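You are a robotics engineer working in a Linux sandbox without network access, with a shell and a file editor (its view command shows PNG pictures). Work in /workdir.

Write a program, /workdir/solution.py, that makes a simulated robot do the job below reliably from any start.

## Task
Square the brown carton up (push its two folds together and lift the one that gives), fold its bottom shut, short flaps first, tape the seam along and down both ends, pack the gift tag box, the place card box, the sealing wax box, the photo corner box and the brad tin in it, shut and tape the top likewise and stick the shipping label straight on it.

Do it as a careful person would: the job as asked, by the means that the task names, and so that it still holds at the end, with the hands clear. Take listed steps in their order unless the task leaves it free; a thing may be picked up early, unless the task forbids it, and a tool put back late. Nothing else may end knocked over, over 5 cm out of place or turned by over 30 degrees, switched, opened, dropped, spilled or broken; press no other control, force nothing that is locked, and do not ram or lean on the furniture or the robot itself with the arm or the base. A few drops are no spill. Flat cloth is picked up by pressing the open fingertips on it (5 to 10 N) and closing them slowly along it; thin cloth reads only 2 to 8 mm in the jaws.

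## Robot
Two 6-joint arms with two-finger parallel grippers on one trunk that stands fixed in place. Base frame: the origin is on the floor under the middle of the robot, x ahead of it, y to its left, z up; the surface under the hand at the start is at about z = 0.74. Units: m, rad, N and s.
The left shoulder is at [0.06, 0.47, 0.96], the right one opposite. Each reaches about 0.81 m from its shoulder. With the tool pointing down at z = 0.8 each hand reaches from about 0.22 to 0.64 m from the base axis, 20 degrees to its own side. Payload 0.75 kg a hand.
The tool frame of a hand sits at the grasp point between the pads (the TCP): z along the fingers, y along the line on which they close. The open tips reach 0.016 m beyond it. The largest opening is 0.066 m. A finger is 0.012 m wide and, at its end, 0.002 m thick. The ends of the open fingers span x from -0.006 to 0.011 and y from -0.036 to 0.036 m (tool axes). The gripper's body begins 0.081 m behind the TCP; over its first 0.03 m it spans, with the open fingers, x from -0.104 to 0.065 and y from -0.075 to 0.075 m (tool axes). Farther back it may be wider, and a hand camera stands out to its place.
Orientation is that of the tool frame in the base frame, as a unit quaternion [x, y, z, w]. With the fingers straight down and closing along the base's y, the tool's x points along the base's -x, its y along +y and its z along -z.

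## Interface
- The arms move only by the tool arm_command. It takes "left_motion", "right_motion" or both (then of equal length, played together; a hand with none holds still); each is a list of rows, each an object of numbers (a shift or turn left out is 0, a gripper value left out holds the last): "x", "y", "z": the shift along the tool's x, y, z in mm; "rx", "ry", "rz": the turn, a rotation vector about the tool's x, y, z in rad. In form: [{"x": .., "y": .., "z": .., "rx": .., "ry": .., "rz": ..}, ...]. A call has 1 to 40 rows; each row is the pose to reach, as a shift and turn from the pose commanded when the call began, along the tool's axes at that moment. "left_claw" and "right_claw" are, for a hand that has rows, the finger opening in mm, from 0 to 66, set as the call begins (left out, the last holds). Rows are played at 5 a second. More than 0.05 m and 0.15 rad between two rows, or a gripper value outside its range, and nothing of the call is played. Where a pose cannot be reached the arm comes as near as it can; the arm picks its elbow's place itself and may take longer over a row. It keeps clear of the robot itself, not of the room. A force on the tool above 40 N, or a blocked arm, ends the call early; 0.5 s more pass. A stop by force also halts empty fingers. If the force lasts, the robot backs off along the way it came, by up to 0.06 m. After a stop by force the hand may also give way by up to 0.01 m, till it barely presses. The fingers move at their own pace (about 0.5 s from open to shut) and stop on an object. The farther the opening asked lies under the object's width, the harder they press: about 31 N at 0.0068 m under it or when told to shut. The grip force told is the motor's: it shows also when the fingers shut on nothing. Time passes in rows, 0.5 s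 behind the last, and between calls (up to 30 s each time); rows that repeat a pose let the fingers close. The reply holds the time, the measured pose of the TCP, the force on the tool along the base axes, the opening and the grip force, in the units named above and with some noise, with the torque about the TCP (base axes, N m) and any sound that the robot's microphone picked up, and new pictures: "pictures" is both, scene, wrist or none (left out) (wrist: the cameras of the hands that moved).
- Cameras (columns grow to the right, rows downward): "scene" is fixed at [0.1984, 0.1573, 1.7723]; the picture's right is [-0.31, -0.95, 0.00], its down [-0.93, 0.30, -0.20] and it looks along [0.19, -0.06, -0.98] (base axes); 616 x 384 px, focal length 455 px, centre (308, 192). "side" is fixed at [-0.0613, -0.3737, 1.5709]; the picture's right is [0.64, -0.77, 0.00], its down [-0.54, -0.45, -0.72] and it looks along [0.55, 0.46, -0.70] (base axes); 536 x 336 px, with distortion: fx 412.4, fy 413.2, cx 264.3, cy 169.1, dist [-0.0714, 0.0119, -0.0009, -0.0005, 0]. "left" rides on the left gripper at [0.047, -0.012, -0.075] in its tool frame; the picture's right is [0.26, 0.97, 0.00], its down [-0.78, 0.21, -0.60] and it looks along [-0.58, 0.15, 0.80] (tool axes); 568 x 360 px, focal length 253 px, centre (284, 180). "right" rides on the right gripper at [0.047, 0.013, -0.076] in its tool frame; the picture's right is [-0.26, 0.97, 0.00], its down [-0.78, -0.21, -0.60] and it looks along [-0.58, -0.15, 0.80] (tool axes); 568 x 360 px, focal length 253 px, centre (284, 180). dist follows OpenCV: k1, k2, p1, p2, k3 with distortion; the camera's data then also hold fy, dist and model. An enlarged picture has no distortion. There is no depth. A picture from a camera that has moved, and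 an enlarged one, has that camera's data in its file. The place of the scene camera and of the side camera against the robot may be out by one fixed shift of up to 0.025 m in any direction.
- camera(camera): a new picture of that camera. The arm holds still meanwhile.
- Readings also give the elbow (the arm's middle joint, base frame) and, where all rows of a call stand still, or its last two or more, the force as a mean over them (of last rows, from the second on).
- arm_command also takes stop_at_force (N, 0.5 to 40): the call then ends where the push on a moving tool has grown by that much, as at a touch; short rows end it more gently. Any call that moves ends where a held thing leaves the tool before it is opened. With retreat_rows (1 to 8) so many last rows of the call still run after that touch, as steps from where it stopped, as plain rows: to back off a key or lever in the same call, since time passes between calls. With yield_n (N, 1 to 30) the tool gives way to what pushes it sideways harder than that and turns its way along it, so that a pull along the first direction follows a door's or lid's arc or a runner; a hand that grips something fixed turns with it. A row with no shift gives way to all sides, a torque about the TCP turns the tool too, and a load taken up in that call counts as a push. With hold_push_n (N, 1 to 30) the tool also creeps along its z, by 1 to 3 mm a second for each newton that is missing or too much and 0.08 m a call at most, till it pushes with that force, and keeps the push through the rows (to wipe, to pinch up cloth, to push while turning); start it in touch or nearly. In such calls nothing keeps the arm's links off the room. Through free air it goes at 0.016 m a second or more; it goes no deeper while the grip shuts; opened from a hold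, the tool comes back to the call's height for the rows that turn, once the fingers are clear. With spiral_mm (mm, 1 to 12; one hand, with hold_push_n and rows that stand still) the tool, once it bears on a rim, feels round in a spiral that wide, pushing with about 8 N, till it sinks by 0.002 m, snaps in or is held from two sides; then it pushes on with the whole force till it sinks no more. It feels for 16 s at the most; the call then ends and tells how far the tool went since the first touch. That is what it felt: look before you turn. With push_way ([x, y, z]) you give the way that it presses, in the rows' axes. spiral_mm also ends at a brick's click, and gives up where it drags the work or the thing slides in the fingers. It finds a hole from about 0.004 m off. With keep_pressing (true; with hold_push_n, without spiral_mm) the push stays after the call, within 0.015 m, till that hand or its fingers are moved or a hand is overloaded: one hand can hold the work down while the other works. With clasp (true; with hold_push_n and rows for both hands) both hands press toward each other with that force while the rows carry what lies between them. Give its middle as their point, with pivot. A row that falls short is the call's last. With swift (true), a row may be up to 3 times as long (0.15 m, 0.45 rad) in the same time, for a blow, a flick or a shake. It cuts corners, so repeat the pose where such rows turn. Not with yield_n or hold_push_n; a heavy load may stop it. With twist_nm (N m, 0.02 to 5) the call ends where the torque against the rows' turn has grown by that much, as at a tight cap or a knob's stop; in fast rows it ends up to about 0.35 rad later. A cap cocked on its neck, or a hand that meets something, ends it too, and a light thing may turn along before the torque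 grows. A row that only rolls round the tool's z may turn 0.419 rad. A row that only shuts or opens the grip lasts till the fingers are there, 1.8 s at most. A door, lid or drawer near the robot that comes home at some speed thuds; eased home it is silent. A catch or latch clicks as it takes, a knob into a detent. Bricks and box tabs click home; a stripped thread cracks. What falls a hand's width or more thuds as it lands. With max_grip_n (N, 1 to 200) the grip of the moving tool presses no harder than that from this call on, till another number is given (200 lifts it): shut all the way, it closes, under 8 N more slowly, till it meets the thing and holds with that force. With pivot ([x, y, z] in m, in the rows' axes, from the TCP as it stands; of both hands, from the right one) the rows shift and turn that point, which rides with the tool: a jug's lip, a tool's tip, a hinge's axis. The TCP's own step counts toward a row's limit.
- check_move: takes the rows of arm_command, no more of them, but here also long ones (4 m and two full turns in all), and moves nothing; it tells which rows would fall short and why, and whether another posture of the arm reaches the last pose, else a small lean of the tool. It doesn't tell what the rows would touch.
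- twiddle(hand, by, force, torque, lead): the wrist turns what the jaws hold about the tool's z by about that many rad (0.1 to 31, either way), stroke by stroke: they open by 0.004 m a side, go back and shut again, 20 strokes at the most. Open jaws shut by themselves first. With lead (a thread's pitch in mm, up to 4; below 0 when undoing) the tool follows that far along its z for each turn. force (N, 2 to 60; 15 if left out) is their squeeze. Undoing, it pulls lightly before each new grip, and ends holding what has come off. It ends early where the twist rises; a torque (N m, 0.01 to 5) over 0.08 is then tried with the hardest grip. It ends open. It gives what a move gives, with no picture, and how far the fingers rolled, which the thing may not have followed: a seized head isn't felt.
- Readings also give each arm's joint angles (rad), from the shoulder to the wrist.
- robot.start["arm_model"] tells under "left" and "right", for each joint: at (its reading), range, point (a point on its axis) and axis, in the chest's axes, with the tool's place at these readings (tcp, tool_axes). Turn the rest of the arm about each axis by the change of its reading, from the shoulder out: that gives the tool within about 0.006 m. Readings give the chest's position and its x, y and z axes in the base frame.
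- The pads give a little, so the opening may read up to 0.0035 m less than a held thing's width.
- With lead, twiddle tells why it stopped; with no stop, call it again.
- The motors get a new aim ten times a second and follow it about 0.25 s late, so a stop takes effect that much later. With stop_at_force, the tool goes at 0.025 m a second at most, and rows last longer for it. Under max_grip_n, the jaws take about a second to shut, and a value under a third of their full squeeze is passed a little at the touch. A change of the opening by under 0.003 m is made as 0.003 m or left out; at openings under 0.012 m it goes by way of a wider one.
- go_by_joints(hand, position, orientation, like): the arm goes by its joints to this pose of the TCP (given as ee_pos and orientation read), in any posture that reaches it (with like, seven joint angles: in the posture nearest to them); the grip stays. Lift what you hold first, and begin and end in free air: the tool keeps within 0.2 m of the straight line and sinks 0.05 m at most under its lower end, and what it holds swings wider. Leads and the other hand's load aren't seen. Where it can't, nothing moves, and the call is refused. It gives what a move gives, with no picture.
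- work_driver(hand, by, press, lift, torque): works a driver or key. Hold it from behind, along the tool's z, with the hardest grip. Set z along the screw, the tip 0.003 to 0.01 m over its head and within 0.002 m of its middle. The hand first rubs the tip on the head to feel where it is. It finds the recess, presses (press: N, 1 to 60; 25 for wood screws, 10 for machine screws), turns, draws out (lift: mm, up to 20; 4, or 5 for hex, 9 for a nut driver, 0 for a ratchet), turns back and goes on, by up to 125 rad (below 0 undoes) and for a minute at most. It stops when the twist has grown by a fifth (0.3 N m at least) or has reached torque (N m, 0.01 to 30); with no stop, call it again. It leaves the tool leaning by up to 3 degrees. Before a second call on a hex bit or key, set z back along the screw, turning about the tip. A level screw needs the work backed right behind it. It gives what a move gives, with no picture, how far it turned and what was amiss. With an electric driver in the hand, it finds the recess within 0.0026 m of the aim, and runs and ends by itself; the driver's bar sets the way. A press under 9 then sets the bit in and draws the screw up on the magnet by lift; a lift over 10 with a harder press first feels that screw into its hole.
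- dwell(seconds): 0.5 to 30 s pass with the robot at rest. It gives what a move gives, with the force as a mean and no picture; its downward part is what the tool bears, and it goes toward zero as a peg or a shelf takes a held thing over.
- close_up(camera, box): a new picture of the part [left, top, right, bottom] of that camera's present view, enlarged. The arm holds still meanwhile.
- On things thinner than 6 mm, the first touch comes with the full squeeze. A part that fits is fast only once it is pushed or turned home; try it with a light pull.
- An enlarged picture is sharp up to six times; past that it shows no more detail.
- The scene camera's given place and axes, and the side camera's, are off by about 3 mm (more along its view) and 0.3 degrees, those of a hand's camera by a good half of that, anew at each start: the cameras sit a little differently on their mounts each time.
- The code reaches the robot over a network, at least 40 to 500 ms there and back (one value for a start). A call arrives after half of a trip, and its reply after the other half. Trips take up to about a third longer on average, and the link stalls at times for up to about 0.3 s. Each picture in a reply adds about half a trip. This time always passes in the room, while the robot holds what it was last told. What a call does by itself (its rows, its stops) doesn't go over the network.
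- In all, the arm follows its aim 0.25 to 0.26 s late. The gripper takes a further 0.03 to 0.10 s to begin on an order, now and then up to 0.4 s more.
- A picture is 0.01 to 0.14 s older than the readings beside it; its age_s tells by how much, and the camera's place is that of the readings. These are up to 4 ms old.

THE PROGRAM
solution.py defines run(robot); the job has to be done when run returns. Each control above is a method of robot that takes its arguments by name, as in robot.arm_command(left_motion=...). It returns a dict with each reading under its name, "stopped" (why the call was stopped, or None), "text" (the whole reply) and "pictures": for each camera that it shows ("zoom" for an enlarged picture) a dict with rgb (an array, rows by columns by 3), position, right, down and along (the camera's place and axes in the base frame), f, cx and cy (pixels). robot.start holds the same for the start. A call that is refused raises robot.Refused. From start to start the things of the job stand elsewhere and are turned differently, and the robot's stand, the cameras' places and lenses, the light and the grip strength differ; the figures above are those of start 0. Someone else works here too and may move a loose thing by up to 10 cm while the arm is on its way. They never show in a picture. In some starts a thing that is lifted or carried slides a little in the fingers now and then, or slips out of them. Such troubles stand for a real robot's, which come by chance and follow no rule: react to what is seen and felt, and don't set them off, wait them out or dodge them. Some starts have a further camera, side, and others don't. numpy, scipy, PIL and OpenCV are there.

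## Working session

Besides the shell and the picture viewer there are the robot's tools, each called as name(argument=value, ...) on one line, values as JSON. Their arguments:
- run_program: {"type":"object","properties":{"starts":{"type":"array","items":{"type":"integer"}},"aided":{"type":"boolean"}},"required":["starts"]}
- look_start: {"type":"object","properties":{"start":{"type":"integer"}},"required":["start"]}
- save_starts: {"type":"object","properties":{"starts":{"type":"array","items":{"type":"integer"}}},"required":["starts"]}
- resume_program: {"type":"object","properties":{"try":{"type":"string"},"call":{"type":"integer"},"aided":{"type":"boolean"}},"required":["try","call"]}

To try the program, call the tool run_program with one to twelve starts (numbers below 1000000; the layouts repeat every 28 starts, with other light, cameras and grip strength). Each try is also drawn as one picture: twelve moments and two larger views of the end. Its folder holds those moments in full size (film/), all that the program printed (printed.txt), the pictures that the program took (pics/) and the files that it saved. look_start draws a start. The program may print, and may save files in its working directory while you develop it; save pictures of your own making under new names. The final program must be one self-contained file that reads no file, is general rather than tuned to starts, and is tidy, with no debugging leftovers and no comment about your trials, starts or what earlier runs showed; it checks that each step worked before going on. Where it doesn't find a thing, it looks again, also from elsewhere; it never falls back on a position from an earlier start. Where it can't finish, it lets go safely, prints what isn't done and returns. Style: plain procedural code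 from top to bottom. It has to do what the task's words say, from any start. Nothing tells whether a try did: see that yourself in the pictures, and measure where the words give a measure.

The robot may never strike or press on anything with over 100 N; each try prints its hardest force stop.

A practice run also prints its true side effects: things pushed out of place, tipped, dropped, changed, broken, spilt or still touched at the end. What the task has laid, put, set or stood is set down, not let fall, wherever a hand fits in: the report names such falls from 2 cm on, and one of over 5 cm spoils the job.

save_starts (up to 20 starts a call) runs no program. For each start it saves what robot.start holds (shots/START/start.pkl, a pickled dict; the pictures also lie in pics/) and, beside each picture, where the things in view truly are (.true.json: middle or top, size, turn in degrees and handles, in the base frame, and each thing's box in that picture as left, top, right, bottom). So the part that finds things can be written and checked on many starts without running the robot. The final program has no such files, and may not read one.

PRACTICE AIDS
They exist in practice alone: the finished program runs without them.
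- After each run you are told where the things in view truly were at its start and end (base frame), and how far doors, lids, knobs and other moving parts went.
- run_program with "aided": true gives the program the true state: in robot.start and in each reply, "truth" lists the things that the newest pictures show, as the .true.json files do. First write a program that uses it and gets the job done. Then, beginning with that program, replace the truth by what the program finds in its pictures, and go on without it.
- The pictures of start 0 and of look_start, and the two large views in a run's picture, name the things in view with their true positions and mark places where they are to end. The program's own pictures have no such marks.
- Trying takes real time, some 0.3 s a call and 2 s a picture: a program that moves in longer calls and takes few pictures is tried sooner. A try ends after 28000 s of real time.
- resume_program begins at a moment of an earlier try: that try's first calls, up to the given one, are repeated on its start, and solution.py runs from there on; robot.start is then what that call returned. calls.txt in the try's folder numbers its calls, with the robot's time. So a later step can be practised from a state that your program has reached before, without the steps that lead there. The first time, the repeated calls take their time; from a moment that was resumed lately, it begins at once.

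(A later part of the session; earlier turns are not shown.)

```bash
cd /workdir; cat dev/dbg.py dev/off.py dev/lay.py sh; sed -n 1,110p src/p3_camera.py
```

```text
# ================================================================== development overlay
import pickle, os, glob, time, traceback, json
from PIL import Image
np.set_printoptions(precision=3, suppress=True, linewidth=220, legacy='1.25')
DEV = dict(calls=0, truth={}, pics=[], shows=[], t0=time.time(), stage='')
_call, _take, _fit_carton, _find, _play, _hop = call, take, fit_carton, find, play, hop
def clock(): return STATE['readings'].get('clock', 0)
def log(*a):
    with open('log.txt', 'a') as f: print('%4.0f' % clock(), *a, file=f)
    if a[0] in ('FAILED', 'DONE'): print(*a)
def call(control, **k):
    DEV['calls'] += 1
    r = _call(control, **k)
    for t in r.get('truth') or []: DEV['truth'][t['name']] = dict(t, when=DEV['calls'])
    if r.get('stopped'): log('STOP', control, r['stopped'][:75], *[f"{h[0]} {np.round(apply(actual(h), FINGERTIP) * 1000).astype(int)} F{np.round(r[h + '_wrist_force']).astype(int)}" for h in SIDE])
    elif 'short by' in r.get('text', ''): log('SHORT', [s for s in r['text'].split('\n') if 'short by' in s][0][:110])
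    for s in r.get('text', '').split('\n'):
        if s.startswith('heard'): log(s[:70])
    return r
def take(name, box=None):
    p = _take(name, box); p['n'] = len(DEV['pics']); DEV['last'] = p
    DEV['pics'].append(dict({k: v for k, v in p.items() if k != 'rgb'}, jpg=cv2.imencode('.webp', p['rgb'], [cv2.IMWRITE_WEBP_QUALITY, 98])[1], stage=DEV['stage'], clock=clock(), tools={h: actual(h) for h in SIDE}, spots=dict(SPOT)))
    return p
def show(p, parts, text):
    im = p['rgb'].copy()
    if parts:
        L = paint(p, parts); im[cv2.dilate(L, np.ones((2, 2), np.uint8)) != cv2.erode(L, np.ones((2, 2), np.uint8))] = (255, 0, 255)
    cv2.putText(im, f"{p.get('n')} t{clock():.0f} {text}", (4, 22), 0, 0.7, (255, 255, 0), 2)
    DEV['shows'].append(1); Image.fromarray(im).save('show_%03d.jpg' % len(DEV['shows']), quality=88)
def fresh(name):
    t = DEV['truth'].get(name); return t if t and t['when'] >= DEV['calls'] - 1 else None
def flaps():
    return {n.split()[2][0] + n.split()[3][0]: round(t['now']) for n, t in DEV['truth'].items() if n.endswith(('flap', 'left wall')) and fresh(n) and abs(t.get('now', 0)) > 3}
def fit_carton(pictures, stance, guess, reach, swing):
    x, m, tot = _fit_carton(pictures, stance, guess, reach, swing); t = fresh('brown carton')
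    log('carton', pictures[0]['n'], stance, np.round(x[:2] * 1000).astype(int), np.round(x[2], 1), np.round(x[3:]).astype(int), 'm%.2f' % m, 'd', np.round((x - guess)[:2] * 1000).astype(int), flaps() or '')
    show(pictures[0], carton_parts(stance, x), stance); return x, m, tot
def find(name, picture, guess, reach=0.0, swing=0):
    s, m = _find(name, picture, guess, reach, swing)
    if reach < 0.1 or m < 0.45 or DEV['stage'] != 'look_round' or name in ITEMS:
        if DEV['stage'] != 'look_round' or m < 0.45 or name in ('tape gun', 'label', 'tray'):
            log(name, picture['camera'], picture['n'], np.round(s[:2] * 1000).astype(int), np.round(s[2], 1), 'm%.2f' % m)
            show(picture, [(k, apply(placed(s), q)) for k, q in shape_of(name)[0]], name)
    return s, m
def play(paths, hold=0, **o):
    _play(paths, hold, **o)
    with open('moves.txt', 'a') as f:
        for h in paths: print('%6.1f' % clock(), DEV['calls'], h[0], np.round(apply(aim(h), FINGERTIP) * 1000).astype(int), 'err', np.round((apply(actual(h), FINGERTIP) - apply(aim(h), FINGERTIP)) * 1000, 1), 'push', np.round(ARM[h]['push'][1], 0), 'F', np.round(STATE['readings'][h + '_wrist_force']), 'w%.1f' % (width(h) * 1000), file=f)
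def true_gun():
    t = DEV['truth'].get('blue tape gun')
    if not t or t['when'] < DEV['calls'] - 3: return None
    T = inverse(actual('right')); c, h = [apply(T, p) for p in (t['centre'], t['handles'][0])]
    f = lambda x: np.r_[apply(gripped(x), [0.1405, 0.0505, 0]) - c, apply(gripped(x), [0.235, 0.033, 0]) - h]
    from scipy.optimize import least_squares
    return least_squares(f, np.zeros(4)).x
_see_grip, _taped_share = see_grip, taped_share
def grip_log(tag):
    x = true_gun(); T = actual('right'); c = SPOT['carton']; F = inverse(pose(on_top(c, 0, 0, 0), rot(Z, c[2] * DEG)))
    log(tag, 'seat', np.round(GUN['seat'], 1), 'w%.1f' % (width('right') * 1000), 'roller', np.round(apply(F, (T @ gripped(GUN['seat']))[:3, 3]) * 1000).astype(int), *([] if x is None else ['true', np.round(x, 1), np.round(apply(F, (T @ gripped(x))[:3, 3]) * 1000).astype(int)]))
    return x
def see_grip():
    _see_grip(); x = grip_log('grip %d' % (len(DEV['pics']) - 2)); p = DEV['last']; show(p, gun_parts(p, actual('right') @ gripped(GUN['seat'])), 'gun')
    if x is not None: DEV['pics'][-2].update(truth=x, width=width('right'))
def watch():
    if DEV['truth']: show(look_at(apply(actual('right') @ gripped(GUN['seat']), GUN_BODY), 0.02), None, 'watch')
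    grip_log('watch')
def taped_share(p, places):
    v = _taped_share(p, places); log('taped', p['camera'], p['n'], '%.2f' % v)
    show(p, [(1, np.array([on_top(SPOT['carton'], a, c, u) for a, u in (places[0], places[-1]) for c in (-0.024, 0.024)]))], 'tape %.2f' % v); return v
def peek(points, text='', margin=0.03): show(look_at(np.atleast_2d(points), margin), None, text)
KEEP = ['STATE', 'ARM', 'BLOCKS', 'CAMERA', 'MOUNT', 'SPOT', 'PLACE'] + [n for n in ('GUN',) if n in globals()]
def mark(name):
    robot = STATE.pop('robot'); os.makedirs('marks', exist_ok=True)
    for c in CAMERA.values():
        if 'whole' in c: c['whole'].pop('shares', None)
    STATE['readings'].pop('pictures', None)
    pickle.dump(({k: globals()[k] for k in KEEP}, DEV['calls']), open(f'marks/{clock():07.1f}_{name}.pkl', 'wb')); STATE['robot'] = robot
    log('MARK', name, 'call', DEV['calls'], 'real %.0f' % (time.time() - DEV['t0']))
def run(robot):
    begin(robot); first = 0; names = [s.__name__ for s, _ in STEPS]
    if robot.start.get('clock', 1) > 0:
        f = [f for f in glob.glob(f'/workdir/runs/{RESUME[0]}/marks/*_{RESUME[1]}.pkl')][0]; saved, DEV['calls'] = pickle.load(open(f, 'rb'))
        for k, v in saved.items(): globals()[k].update(v)
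        STATE['robot'] = robot; first = names.index(RESUME[1]) if RESUME[1] != 'end' else int(saved['STATE'].get('next', 4)); log('resumed', f, robot.start.get('clock'))
    try:
        for step, _ in STEPS[first:]:
            DEV['stage'] = step.__name__
            if step.__name__ == UNTIL: break
            if step.__name__ != 'calibrate': mark(step.__name__)
            step()
            if step.__name__ == 'calibrate': log('offsets', *[np.round(ARM[h]['offset'] / DEG, 1) for h in SIDE], 'mat', STATE['mat'])
        else: DEV['stage'] = 'end'; STATE['next'] = len(STEPS)
        mark(DEV['stage'])
        log('DONE')
    except (Failed, robot.Refused) as why:
        log('FAILED', DEV['stage'], str(why)[:80], [f'{f.name}:{f.lineno}' for f in traceback.extract_tb(why.__traceback__)][1:])
    finally:
        pickle.dump(DEV['pics'], open('pics.pkl', 'wb'))
import sys, pickle, glob, time
from PIL import Image
for _f in sorted(glob.glob('/workdir/src/p*.py')): exec(compile(open(_f).read(), _f, 'exec'))
np.set_printoptions(precision=4, suppress=True, linewidth=200)
for h in SIDE: ARM[h] = dict(offset=np.zeros(6), q=HOME.copy(), way=np.zeros(6), bias=np.zeros(6), lag=LAG.copy(), seen=[], load=NO_FORCE, push=NO_FORCE, held=np.zeros((0, 3)), opening=0.066)
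DBG = False
def conv(name, shot, q=None):
    p = dict(camera=name, rgb=shot['rgb'], f=shot['f'], centre=np.array([shot['cx'], shot['cy']]) - 0.5, told=pose(shot['position'], frame(shot['along'], np.asarray(shot['right']))), joints=q)
    CAMERA.setdefault(name, dict(error=np.eye(4), balance=None)); p['pose'] = camera_pose(p); return p
def save(im, f='/workdir/tmp/a.png'): Image.fromarray(np.ascontiguousarray(im)).save(f)
def tile(ims, cols, w=380):
    ims = [cv2.resize(i, (w, int(w * 0.625)), interpolation=cv2.INTER_AREA) for i in ims]; ims += [ims[0] * 0] * (-len(ims) % cols)
    return np.vstack([np.hstack(ims[k:k + cols]) for k in range(0, len(ims), cols)])
def calib(run, views=None, verbose=True):
    CAMERA.clear()
    for h in SIDE: ARM[h]['offset'] = np.zeros(6); MOUNT[h] = np.eye(4)
    d = pickle.load(open(run + '/data.pkl', 'rb')); t = time.time()
    P = {k: conv('scene', d[k]) for k in ('scene', 'mat', 'gun', 'tray')}; CAMERA['scene']['whole'] = P['scene']
    V = [conv(h, s, q) for i, (h, q, s) in enumerate(d['views']) if views is None or i % 6 in views]
    balance_on_mat([P['mat']])
    for h in SIDE: balance_on_mat([v for v in V if v['camera'] == h])
    mat = find_mat(P['scene'])
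    for v in V + [P['mat']]: v['marks'] = grid_marks(v)
    R = {h: calibrate_arm(h, [v for v in V if v['camera'] == h], mat) for h in SIDE}
    grid = join_arms({h: R[h][0] for h in SIDE}); s = calibrate_scene(P['mat'], V, mat, grid)
    for p in P.values(): p['pose'] = camera_pose(p)
    if verbose:
        print(run[5:], 'L', np.round(ARM['left']['offset'] / DEG, 1), 'R', np.round(ARM['right']['offset'] / DEG, 1), 'grid', np.round(grid % 0.05 * 1000, 1), 'apart', np.round(wrap(R['left'][0] - R['right'][0], .05) * 1000), 'scene', np.round((P['mat']['pose'] - P['mat']['told'])[:3, 3] * 1000), round(s, 2), 'good', [int(R[h][1]) for h in SIDE], 't%.0f' % (time.time() - t))
    return d, P, V, grid
def rect(p, z, x0, x1, y0, y1, res=0.0005, grid=0.02):
    xs = np.arange(x1, x0, -res); ys = np.arange(y1, y0, -res)
    u = project(p, corners(xs, ys, (z,))).reshape(len(xs), len(ys), 2).astype(np.float32)
    im = cv2.remap(p['rgb'], u[..., 0], u[..., 1], cv2.INTER_CUBIC)
    for x in np.arange(np.ceil(x0 / grid) * grid, x1, grid) if grid else []:
        r = int(round((x1 - x) / res)); im[r:r + 1, ::5] = (255, 255, 0); cv2.putText(im, f'{x:.2f}', (0, r), 0, 0.35, (255, 255, 0))
    for y in np.arange(np.ceil(y0 / grid) * grid, y1, grid) if grid else []:
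        c = int(round((y1 - y) / res)); im[::5, c:c + 1] = (255, 255, 0); cv2.putText(im, f'{y:.2f}', (c, 10), 0, 0.3, (255, 255, 0))
    return im
def restore(run, stage=None):
    f = sorted(glob.glob(f'/workdir/runs/{run}/marks/*{stage or ""}.pkl'))[-1]
    for k, v in pickle.load(open(f, 'rb'))[0].items(): globals()[k].update(v)
    P = pickle.load(open(f'/workdir/runs/{run}/pics.pkl', 'rb'))
    for p in P: p['rgb'] = cv2.imdecode(p['jpg'], 1)
    return P
def outline(p, parts, im=None, c=(255, 0, 255)):
    im = p['rgb'].copy() if im is None else im; L = paint(p, parts); im[cv2.dilate(L, np.ones((2, 2), np.uint8)) != cv2.erode(L, np.ones((2, 2), np.uint8))] = c; return im
exec(open('/workdir/dev/off.py').read())
import json
def truth(i):
    D={}
    for f in glob.glob(f'/workdir/shots/{i}/pics/*.true.json'):
        d=json.load(open(f)); D.update({t['name']:t for t in (d if isinstance(d,list) else d['things'])})
    return D
def layout(i):
    "fill SPOT/BLOCKS from the truth of a saved start"
    D=truth(i); BLOCKS.clear(); SPOT.clear(); PLACE.clear(); STATE['taped']=False
    BLOCKS['table'] = [((0.9, 0, 0), 0.8, 2.0, TABLE)]
    BLOCKS['trunk'] = [((-0.2, 0, 0), 0.37, 0.62, 0.833)] + [((*s[:2], 0), 0.075, 0.075, 1.0) for s in SHOULDER.values()]
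    if 'order tray' not in D:
        c=np.mean([D[n]['centre'] for n in ITEMS if n in D],0); D['order tray']=dict(centre=c,yaw=0)
    if 'blue tape gun' not in D:
        c=D['order tray']['centre']; r=np.random.RandomState(i); D['blue tape gun']=dict(yaw=r.uniform(-15,15),handles=[[c[0]-0.085+r.uniform(-.02,.02),c[1]-0.615+r.uniform(-.015,.015),0.769]])
    g=D['blue tape gun']; h=np.array(g['handles'][0]); R=frame(-Z,-heading(g['yaw'])); remember('tape gun',np.r_[(h+R@[0.106-0.235,0.06-0.033,0])[:2],g['yaw']])
    t=D['order tray']; remember('tray',np.r_[t['centre'][:2],wrap(t['yaw'],90)])
    l=D.get('shipping label')
    if l: remember('label',np.r_[l['centre'][:2],wrap(l['yaw']+90*(l['size'][1]>l['size'][0]),180)])
    for n in ITEMS:
        if n in D: remember(n,np.r_[D[n]['centre'][:2],wrap(D[n]['yaw']+90*(D[n]['size'][1]>D[n]['size'][0]),180)])
    CAMERA.clear(); s=pickle.load(open(f'/workdir/shots/{i}/start.pkl','rb')); p=conv('scene',s['pictures']['scene']); balance_on_mat([p]); CAMERA['scene']['whole']=p
    STATE['mat']=np.array([0.475+0.05*round((t['centre'][0]-0.435)/0.05),t['centre'][1]-0.345]); find_leaflet()
    for h in SIDE: ARM[h]['q']=HOME.copy()
    return D
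#!/usr/bin/env python3
"./sh run [first [last [cols [width]]]] : montage of show_*.jpg -> tmp/a.png"
import sys, glob, numpy as np, cv2
a = sys.argv[1:]; ims = []
for r in a[0].split(','):
    f = sorted(glob.glob(f'/workdir/runs/{r}*/show_*.jpg')); ims += f[int(a[1]) if len(a) > 1 else 0:(int(a[2]) or None) if len(a) > 2 else None]
cols = int(a[3]) if len(a) > 3 else 4; w = int(a[4]) if len(a) > 4 else 380
ims = [cv2.resize(cv2.imread(f), (w, int(w * .625)), interpolation=cv2.INTER_AREA) for f in ims]; print(len(ims)); ims += [ims[0] * 0] * (-len(ims) % cols)
cv2.imwrite('/workdir/tmp/a.png', np.vstack([np.hstack(ims[k:k + cols]) for k in range(0, len(ims), cols)]))


# ------------------------------------------------------------------ cameras

CAMERA = {}     # for each camera: the correction of its pose, and its colour balance
MAT_SIZE, MAT_GRID, MAT_TOP = (0.45, 0.6), 0.05, TABLE + 0.0005
MAT_COLOUR = np.array([-0.35, -0.27, np.log(135)])
SURVEY = [[0.6, 0.2, 1.6, 0.0, 1.45, -0.5], [1.2, 0.6, 1.4, -0.8, 1.3, -1.2], [1.0, 0.3, 1.45, 0.4, 1.4, 0.9],
          [0.2, 0.3, 2.1, 2.0, 0.8, 1.4], [1.2, 0.7, 1.3, 2.0, -0.9, 1.3], [0.2, 0.4, 1.9, -1.9, -0.9, -2.3]]


def camera_pose(picture):
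    """Where a picture was truly taken from."""
    name, told = picture['camera'], picture['told']
    if name in SIDE:
        q = picture['joints']
        return forward(name, q + ARM[name]['offset']) @ inverse(nominal(name, q)) @ told @ CAMERA[name]['error']
    return told @ CAMERA[name]['error']


def take(name, box=None):
    """A picture from a camera, or an enlarged part of one."""
    if box is None:
        shot = call('camera', camera=name)['pictures'][name]
    else:
        shot = call('close_up', camera=name, box=[int(round(v)) for v in box])['pictures']['zoom']
    picture = dict(camera=name, rgb=np.asarray(shot['rgb']), f=shot['f'], centre=np.array([shot['cx'], shot['cy']]) - 0.5,
                   told=pose(shot['position'], frame(shot['along'], np.asarray(shot['right']))),
                   joints=joints(name) if name in SIDE else None)
    CAMERA.setdefault(name, dict(error=np.eye(4), balance=None))
    picture['pose'] = camera_pose(picture)
    if box is None:
        CAMERA[name]['whole'] = picture
    return picture


def project(picture, points):
    p = (np.asarray(points, float) - picture['pose'][:3, 3]) @ picture['pose'][:3, :3]
    return picture['centre'] + picture['f'] * p[..., :2] / np.maximum(p[..., 2:], 0.01)


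def look_at(points, margin=0.03):
    """An enlarged picture of these points from the scene camera."""
    whole = CAMERA['scene']['whole']
    size = np.array(whole['rgb'].shape[1::-1])
    u = project(whole, points)
    pad = margin * whole['f'] / np.linalg.norm(np.mean(points, 0) - whole['pose'][:3, 3])
    half = size / 2 * np.clip(((np.ptp(u, axis=0) + 2 * pad) / size).max(), 1 / 6, 1)
    middle = np.clip((u.min(0) + u.max(0)) / 2, half, size - half)
    return take('scene', np.r_[middle - half, middle + half])


def sample(picture, image, points, outside=0):
    """The values of an image at the places where these points show."""
    u = project(picture, points)
    return ndimage.map_coordinates(image, [u[..., 1], u[..., 0]], order=1, cval=outside)


def colours(picture, blur=0.8):
    """Redness and blueness against green, and brightness, as logarithms, with the camera's cast taken out."""
    rgb = np.log(cv2.GaussianBlur(picture['rgb'].astype(np.float32), (0, 0), blur) + 3)
    raw = np.dstack([rgb[..., 0] - rgb[..., 1], rgb[..., 2] - rgb[..., 1], rgb[..., 1]])
    balance = CAMERA[picture['camera']]['balance']
    return np.moveaxis(raw - (0 if balance is None else balance.astype(np.float32)), 2, 0)


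def is_mat(picture):
    red, blue, light = colours(picture, 1.5)
    return (red < -0.13) & (red > -0.62) & (blue < -0.11) & (light > 3.3)


def balance_on_mat(pictures):
    CAMERA[pictures[0]['camera']]['balance'] = None
    seen = np.hstack([colours(p, 1.5)[:, ndimage.binary_erosion(is_mat(p), iterations=2)] for p in pictures])
    if seen.shape[1] < 500:
        raise Failed('the cutting mat is not to be seen')
    CAMERA[pictures[0]['camera']]['balance'] = np.median(seen, axis=1) - MAT_COLOUR


def grid_marks(picture, most=700):
    """Points on the mat's bold lines, as rays in the camera's axes, and the lines' directions there."""
    grey = np.log(picture['rgb'].astype(np.float32).sum(2) + 10)

    def slope(order, sigma=1.0):
        return ndimage.gaussian_filter(grey, sigma, order=order)

    xx, yy, xy = slope((0, 2)), slope((2, 0)), slope((1, 1))
    bend = (xx + yy) / 2 - np.hypot((xx - yy) / 2, xy)
    double = np.where(bend < 0, bend ** 2, 0) * np.exp(1j * np.arctan2(2 * xy, xx - yy))
    along = np.angle(ndimage.gaussian_filter(double.real, 2) + 1j * ndimage.gaussian_filter(double.imag, 2)) / 2
    nx, ny = -np.sin(along), np.cos(along)
    off = -(slope((0, 1)) * nx + slope((1, 0)) * ny) / np.minimum(bend, -1e-6)
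    inside = ndimage.binary_erosion(ndimage.binary_closing(is_mat(picture), iterations=2), iterations=3)
    v, u = np.nonzero(inside & (np.abs(off) < 0.6) & (bend < -0.004))
    bold = np.argsort(bend[v, u])[:int(0.35 * len(u))]
    pick = bold[::len(bold) // most + 1]
    v, u = v[pick], u[pick]
    spots = np.c_[u + (off * nx)[v, u], v + (off * ny)[v, u]]
    return (np.c_[(spots - picture['centre']) / picture['f'], np.ones(len(u))],
            np.c_[np.cos(along[v, u]), np.sin(along[v, u]), np.zeros(len(u))])


def on_mat(picture, rays):
    """Where rays meet the mat, and how far away that is."""
    C = camera_pose(picture)
    d = rays @ C[:3, :3].T
    reach = (C[2, 3] - MAT_TOP) / np.maximum(-d[:, 2], 0.05)
    return C[:2, 3] + d[:, :2] * reach[:, None], reach
```

```bash
cd /workdir; cat dev/steps.py; sed -n 1,60p runs/086_start5/solution.py | tail -5; grep -n "def run" -A40 runs/086_start5/solution.py | tail -50; grep -n "def run" -A25 runs/082_start5/solution.py | tail -30; cat runs/102_start17/log.txt; tail -22 runs/102_start17/moves.txt
```

```text
from lib import *
def reyaw(c, th, c1, th1):
    def H(c, th, back=0.0, up=0.0):
        R = tool(th + 180, 45, 0)
        return shift(tip(c - 0.075 * azv(th - 90) + 0.075 * azv(th) + 0.04 * Z, R), -back * R[:, 2] + up * Z)
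    swing(left=H(c, th, 0.03, 0.07), left_claw=40); go(left=H(c, th), step=0.015); settle('left'); claw(left=0, hold=3); rep('pinch', 'left')
    go(left=[H(c + (c1 - c) * t, th + (th1 - th) * t) for t in np.linspace(0, 1, 10)], step=0.01, turn=0.05); settle('left')
    claw(left=30); go(left=H(c1, th1, 0.03, 0.07), step=0.02)
def longflaps(c, th):
    n = azv(th - 90)
    def at(d, z, tilt=48): return {h: tip(c + s * n * d + Z * z, tool(th - 65 + 90 * (1 + s), tilt, 0)) for h, s in SIDE.items()}
    def both(b, r=0.058, t=0.004):
        b *= D2R
        return at(0.075 - r * np.sin(b) + t * np.cos(b), r * np.cos(b) + t * np.sin(b))
    swing(**at(0.12, 0.12), left_claw=0, right_claw=0)
    go(**at(0.10, 0.058)); pair(both, range(0, 96, 5), step=0.01)
    pair(both, range(90, 19, -10), step=0.02)
    go(**{h: shift(aim(h), Z * 0.05 + SIDE[h] * Y * 0.04) for h in SIDE})
def pickgun(g, th, delta=4):
    u = -azv(g['yaw']); R = frame(-Z, u)
    W = pose(np.array(g['handles'][0]) - R @ [0.235, 0.033, 0], R)
    S['gun'] = gun_grip(delta, 0.18, 0.026); S['flip'] = True; K = inv(S['gun']); G = W @ K; p = G[:3, 3]
    swing(right=shift(G, Z * 0.08), right_claw=50); go(right=G, step=0.015); settle('right')
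    claw(right=0, hold=4)
    def raised(gam, yaw=0, up=0):
        Rg = rot(Z, yaw * D2R) @ R @ rot(Y, gam * D2R)
        T = pose([0, 0, 0], Rg) @ K
        low = (Rg @ [-0.0125, 0, 0.029])[2]
        return pose(np.r_[p[:2], 0.739 + T[2, 3] - low + up], T[:3, :3])
    push('right', [0, 0, 3.0], [0, 0, 0], 'load')
    go(right=[raised(a) for a in range(0, 61, 5)], step=0.015)
    push('right', [0, 0, 4.2], S['gun'][:3, :3] @ [0.133, 0.045, 0] + S['gun'][:3, 3], 'load')
    go(right=[raised(60, -15, 0.07)] + [raised(60 + 30 * min(1, 1.5 * t), -15 + (th - 255 - g['yaw']) * t, 0.09) for t in np.linspace(0, 1, 12)]); snap(p + Z * 0.2, 0.25); print('turned', gun_in_hand(), S['q']['right'])

def hold(c, th, s, z): return tip(c + s * azv(th) + z * Z, tool(th + 180, 45, 0))
def taping_q(T): return ik('right', T, True)
def swap(to):
    q = ik('right', pose(np.array([0.06, -0.47, 1.21]) + 0.42 * azv(22) + 0.1998 * azv(48), frame(azv(48), -Z)))
    q[3:] = 1.57, 0.45, -1.57
    for s in (1, -1) if to < 0 else (-1, 1): swing(right=q * [1, 1, 1, 1, s, 1])
def putgun(g, th):
    R = frame(-Z, -azv(g['yaw'])); W = pose(np.array(g['handles'][0]) - R @ [0.235, 0.033, 0], R)
    K = inv(S['gun']); p = (W @ K)[:3, 3]
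    def raised(gam, yaw=0, up=0):
        Rg = rot(Z, yaw * D2R) @ R @ rot(Y, gam * D2R)
        T = pose([0, 0, 0], Rg) @ K
        low = (Rg @ [-0.0125, 0, 0.029])[2]
        return pose(np.r_[p[:2], 0.739 + T[2, 3] - low + up], T[:3, :3])
    way = [raised(60, -15, 0.07)] + [raised(60 + 30 * min(1, 1.5 * t), -15 + (th - 255 - g['yaw']) * t, 0.09) for t in np.linspace(0, 1, 12)]
    q = best_q('right', raised(0))
    for T in [raised(a) for a in range(0, 61, 5)] + way: q = solve('right', T, q)
    print('end q', q)
    swap(1); swing(right=q); go(right=way[::-1]); go(right=raised(60, 0, 0.003), step=0.015)
    push('right', [0, 0, 3.0], [0, 0, 0], 'load')
    go(right=[raised(a) for a in range(60, -1, -5)], step=0.015)
    push('right', [0, 0, 0], [0, 0, 0], 'load'); claw(right=50); go(right=shift(aim('right'), 0.09 * Z))
def twotip(c, th, c1, th1, z):
    def H(c, th, gap, up=0): return {h: tip(np.r_[c[:2], z + up] + s * (0.1135 + gap) * azv(th), tool(-90 * s + 0.4 * (th - 90), 45, 0)) for h, s in SIDE.items()}
    swing(**H(c, th, 0.03, 0.1), left_claw=0, right_claw=0); go(**H(c, th, 0.02)); go(**H(c, th, -0.006), step=0.006)
    pair(H, [(c + (c1 - c) * t, th + (th1 - th) * t, -0.006) for t in np.linspace(0, 1, 12)], step=0.01); go(**H(c1, th1, 0.025), step=0.01); go(**H(c1, th1, 0.04, 0.1))
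def flip(P, th, P1, th1, top):
    def H(P, th, t, gap=-0.008): return {h: clasp_pose(h, P, azv(th), rot(azv(th), t * D2R) @ azv(th - 90), 10, gap) for h in SIDE}
    swing(**H(P + 0.12 * Z, th, 0, 0.04), left_claw=46, right_claw=46); go(**H(P, th, 0, 0.02)); settle('left', 'right'); go(**H(P, th, 0), step=0.005)
    A, B = np.r_[P[:2], top], np.r_[P1[:2], top]
    pair(H, [(A, th, 0)] + [(A + (B - A) * t / 90, th + (th1 - th) * t / 90, t) for t in range(5, 91, 5)], step=0.015); snap(B, 0.22)
    go(**H(P1, th1, 90), step=0.008); go(**H(P1, th1, 90, 0.025), step=0.008); go(**H(P1 + 0.13 * Z, th1, 90, 0.05)); snap(B, 0.22)
def body_of(name): 
    t = things()[name]; return np.array(t['centre']), t['yaw'], t['size']
def packone(name, c, th, L, W, base, off, tilt, fall):
    p, yaw, size = body_of(name); az = (yaw + 90 + 90) % 180 - 90; h = size[2]; w = min(size[:2])
    a, n = azv(th), azv(th - 90); grip = h - 0.012
    A = tip(np.r_[p[:2], 0.745 + grip] + off * azv(az), tool(az, tilt, 0))
    swing(left=shift(A, 0.08 * Z), left_claw=min(66, w * 1000 + 16)); go(left=A, step=0.015); settle('left'); claw(left=0, hold=3)
    B = lambda l, z: tip(np.r_[c[:2], z] + l * a + (W + off) * n, tool(th - 90, tilt, 0))
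    go(left=shift(A, (0.94 - 0.745) * Z)); go(left=B(0, 0.945 + grip)); z = base + fall + grip
    go(left=[B(0, z + 0.03), B(L, z + 0.025), B(L, z)], step=0.015); settle('left'); snap(np.r_[c[:2], 0.85], 0.15); rep(name, 'left')
    claw(left=min(66, w * 1000 + 8)); go(left=[B(L, z + 0.02), B(0, z + 0.035), B(0, 0.96)], step=0.02)
    swing(left=shift(H(0.06), [0, 0.04, 0]), left_claw=0); go(left=H(0.02)); push('left', [0, 0, -1]); go(left=H(0.003), step=0.01); push('left', [0, 0, -8]); go(left=H(0.003), hold=2); look('pressed', c1)
    claw(right=12); look('open', c1)
    go(right=G(c1, d1, 65, 0, 0.012, 0.05), step=0.005); look('out', c1)
    mark('out')
    finish()
3:def run(robot):
4-    restore(robot, '080_start5', 'back')
5-    cc, th = np.array([0.3942, -0.0243, 0.9135]), 139
6-    c = np.array([0.414, -0.425, 0.815]); d = 0
7-    def G(c, d, tilt=70, roll=0, up=0, back=0): return tip(c - 0.048 * azv(d) + 0.022 * azv(d - 90) + up * Z - back * azv(d + 65), tool(d + 65, tilt, -90 + roll))
8-    def look(tag, c, half=0.10):
9-        snap(c, half, cams=('side',)); t = things().get('shipping label'); print(tag, t and {k: v for k, v in t.items() if k not in ('name', 'box', 'size')}, carton()[0][:2], carton()[1])
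10-    swing(right=G(c, d, up=0.1, back=0.05), right_claw=20); print(S['q']['right'])
11-    go(right=G(c, d, back=0.04), step=0.02); go(right=G(c, d), step=0.008); settle('right')
12-    claw(right=0, hold=3); go(right=[G(c, d, up=0.02), G(c + 0.02 * azv(d), d, up=0.06), G(c + 0.02 * azv(d), d, up=0.2)], step=0.01)
13-    d1 = th - 180; c1 = cc + 0.015 * azv(d1 - 90)
14-    swing(right=G(c1, d1, 65, 0, 0.1)); look('over', c1 + 0.05 * Z); print(S['q']['right'])
15-    go(right=G(c1, d1, 65, -25, 0.08)); look('roll', c1 + 0.05 * Z)
16-    mark('over')
17-    go(right=G(c1, d1, 65, -20, 0.045), step=0.008); look('45', c1)
18-    go(right=G(c1, d1, 65, -10, 0.025), step=0.005); look('25', c1)
19-    go(right=G(c1, d1, 65, 0, 0.008), step=0.005); look('8', c1)
20-    mark('laid')
21-    H = lambda z: tip(c1 + 0.025 * azv(d1) + 0.015 * azv(d1 + 90) + z * Z, tool(-75, 40, 0))
22-    swing(left=shift(H(0.06), [0, 0.04, 0]), left_claw=0); go(left=H(0.02)); push('left', [0, 0, -1]); go(left=H(0.003), step=0.01); push('left', [0, 0, -8]); go(left=H(0.003), hold=2); look('pressed', c1)
23-    claw(right=12); look('open', c1)
24-    go(right=G(c1, d1, 65, 0, 0.012, 0.05), step=0.005); look('out', c1)
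25-    mark('out')
26-    finish()
3:def run(robot):
4-    restore(robot, '081_start5', 'up')
5-    c, th = np.array([0.4345, 0.089, 0.835]), 89; T0 = things()
6-    import steps
7-    steps.body_of = lambda n: (np.array(T0[n]['centre']), T0[n]['yaw'], T0[n]['size'])
8-    def tell(): 
9-        d = things(); print({n.split()[0]: (np.round((np.array(t['centre']) - [c[0], c[1], 0]) * 1000).tolist(), t['yaw'], t['tilt']) for n, t in d.items() if n.endswith(('box', 'tin')) and t['centre'][1] < 0.22}, d['brown carton']['centre'], d['brown carton']['yaw'])
10-    for name, L, W, base, off, tilt, fall in (('place card box', -0.031, 0.010, 0.748, 0.027, 18, 0.012), ('gift tag box', 0.030, 0.012, 0.748, 0.025, 18, 0.012), ('sealing wax box', 0, 0.003, 0.776, 0.028, 10, 0.006),
11-                                              ('photo corner box', 0, -0.022, 0.80, 0.02, 0, 0.005), ('brad tin', 0, 0.035, 0.80, 0.0, 0, 0.005)):
12-        packone(name, c, th, L, W, base, off, tilt, fall); swing(left=pose([0.33, 0.45, 1.0], DOWN)); snap(c, 0.13, cams=('scene',)); tell()
13-    mark('packed')
14-    def ends(y, z, w=0.066):
15-        a = azv(th); n = azv(th - 90)
16-        return {h: tip(c + s * a * (y + w / 2) + 0.02 * n + Z * z, tool(th - 90, 10, 0)) for h, s in SIDE.items()}
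17-    swing(**ends(0.16, 0.11), left_claw=66, right_claw=66)
18-    go(**ends(0.135, 0.045))
19-    pair(ends, [(0.11 - 0.042 * np.sin(b * D2R) + 0.008 * np.cos(b * D2R), 0.042 * np.cos(b * D2R) + 0.004) for b in range(0, 131, 10)], step=0.008)
20-    go(**ends(0.108 - 0.033, -0.025)); settle('left', 'right')
21-    claw(left=14, right=14); claw(left=8, right=8); snap(c, 0.17); flaps('8', 'top')
22-    claw(left=66, right=66); go(**ends(0.108 - 0.033, 0.11)); swing(right=pose([0.3, -0.35, 1.05], DOWN), left=pose([0.33, 0.45, 1.0], DOWN)); snap(c, 0.13, cams=('scene',)); flaps('rel', 'top'); tell()
23-    mark('creased')
24-    finish()
 273 resumed /workdir/runs/100_start17/marks/00272.7_tape_seam.pkl 272.8
 273 MARK tape_seam call 169 real 0
 273 tape gun scene 0 [ 552 -233] 16.0 m0.94
 273 tape gun scene 1 [ 552 -233] 15.8 m0.97
 281 tape gun right 2 [ 552 -236] 14.8 m0.93
 303 carton 3 inverted [398 -32] 132.6 [88 59 96 69 86] m0.78 d [ 1 -1] {'rb': 94, 'fb': 45, 'bb': 45, 'lb': 94, 'lw': 87}
 314 grip 4 seat [10.9  0.   8.2  1.7] w22.0 roller [-150  -20   -9] true [11.8  0.3  4.9  3.9] [-152  -25   -6]
 321 heard: rip
 322 watch seat [10.9  0.   8.2  1.7] w22.3 roller [-122    2  -37] true [11.2 -2.5  6.   3.7] [-127   -2  -43]
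 330 grip 7 seat [15.2 -0.   7.1  3.1] w22.0 roller [-113  -17   36] true [14.7 -0.3  6.2  3.9] [-114  -17   37]
 333 SHORT right hand out of reach, approached as far as the arm can: row 4 (row 4: the arm can't take that pose from thi
 333 heard: rip
 336 heard: rip
 337 heard: rip
 340 grip 9 seat [14.3 -0.   7.4  3.3] w22.0 roller [-36   1  11] true [14.2  0.2  6.   3.8] [-35   1  12]
 344 heard: rip, rip, rip
 346 heard: rip
 346 grip 11 seat [14.1 -0.   6.7  3.5] w22.0 roller [90 -1 12] true [13.8 -0.1  6.5  4.1] [89 -1 13]
 357 heard: rip
 364 watch seat [14.1 -0.   6.7  3.5] w22.6 roller [120  14  -9] true [13.2  3.4  6.1  2.4] [127  17 -17]
 367 watch seat [14.1 -0.   6.7  3.5] w27.6 roller [ 85  14 -18] true [14.7 19.6  9.4  2.5] [125   7 -62]
 374 heard: snap
 374 FAILED tape_seam the right arm found no way ['tape_seam:1679', 'run_tape:1650', 'travel:363', 'hop:331', 'hop:331', 'hop:330']
 321.7 204 r [ 621 -236  955] err [-4.7  5.1 -3. ] push [-3.  4.  0.] F [ 13.  -3. -10.] w22.3
 325.2 206 r [ 621 -236 1025] err [-8.2 15.2 -0.5] push [-3.  3.  0.] F [ -0.  -1. -10.] w22.9
 330.0 207 r [ 505 -110 1136] err [1.5 0.5 0.6] push [0. 0. 0.] F [ 4. -2. -8.] w22.0
 332.1 210 r [ 504 -111 1112] err [-0.8  0.6 -0.6] push [0. 0. 0.] F [ 0. -0. -1.] w22.0
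 337.4 213 r [ 450  -52 1112] err [ 2.1 -0.1 -0.5] push [-0. -0. -6.] F [-3. -6.  5.] w22.0
 337.4 213 r [ 450  -52 1112] err [ 2.1 -0.1 -0.5] push [-0. -0. -6.] F [-3. -6.  5.] w22.0
 338.6 214 l [371  -3 946] err [ 0.1 -0.4 -1. ] push [0. 0. 0.] F [ 0.  1. -7.] w66.0
 340.2 215 l [390 124 996] err [-0.2  0.1 -2.3] push [0. 0. 0.] F [  8. -10.  -2.] w66.0
 344.1 218 r [ 378   26 1113] err [ 1.1 -2.3 -1.1] push [-0. -0. -6.] F [ -3. -10.   4.] w22.0
 346.5 219 r [ 332   76 1110] err [ 1.5  0.8 -1.3] push [-0. -0. -5.] F [ -2. -12.   2.] w22.0
 350.4 223 l [485   7 967] err [ 1.5 -0.2 -0.5] push [0. 0. 0.] F [-4.  3.  1.] w0.0
 351.9 224 l [455 -20 935] err [-0.1  0.8 -3.9] push [0. 0. 0.] F [ 4. -4.  4.] w0.0
 352.9 225 l [455 -20 917] err [0.1 0.7 2.2] push [-0. -0. -1.] F [ 4.  1. 11.] w0.0
 354.2 226 l [455 -20 917] err [-1.8 -1.   1.9] push [ -0.  -0. -12.] F [ 2.  1. 30.] w0.0
 356.6 227 r [ 310   99 1106] err [-0.   0.6 -1.9] push [-0. -0. -5.] F [ -1. -12.   2.] w22.0
 361.8 228 r [ 227  189 1017] err [-1.  -0.2  1.4] push [0. 0. 0.] F [-0. 10. -8.] w22.0
 362.6 229 r [ 227  189 1017] err [ 1.2 -1.1  4.8] push [0. 0. 0.] F [  1. -21.  -2.] w22.0
 363.3 230 r [ 227  189 1017] err [ 1.9 -5.3 -5.9] push [0. 0. 0.] F [-1.  5. -0.] w22.3
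 364.1 231 r [ 227  189 1017] err [ 3.  -9.2 -4.3] push [0. 0. 0.] F [  1.   1. -13.] w22.6
 366.6 233 r [ 249  165 1006] err [  4.8 -10.6  -1.9] push [ 2. -2. -0.] F [-4. 24. -7.] w27.6
 367.9 235 r [ 242  173 1012] err [  7.5 -10.   -2.9] push [0. 0. 0.] F [ -0.   0. -10.] w26.0
 374.5 236 r [ 426  -28 1187] err [ 3.  -4.5 -5.1] push [0. 0. 0.] F [ 8. 13. -0.] w22.0
```

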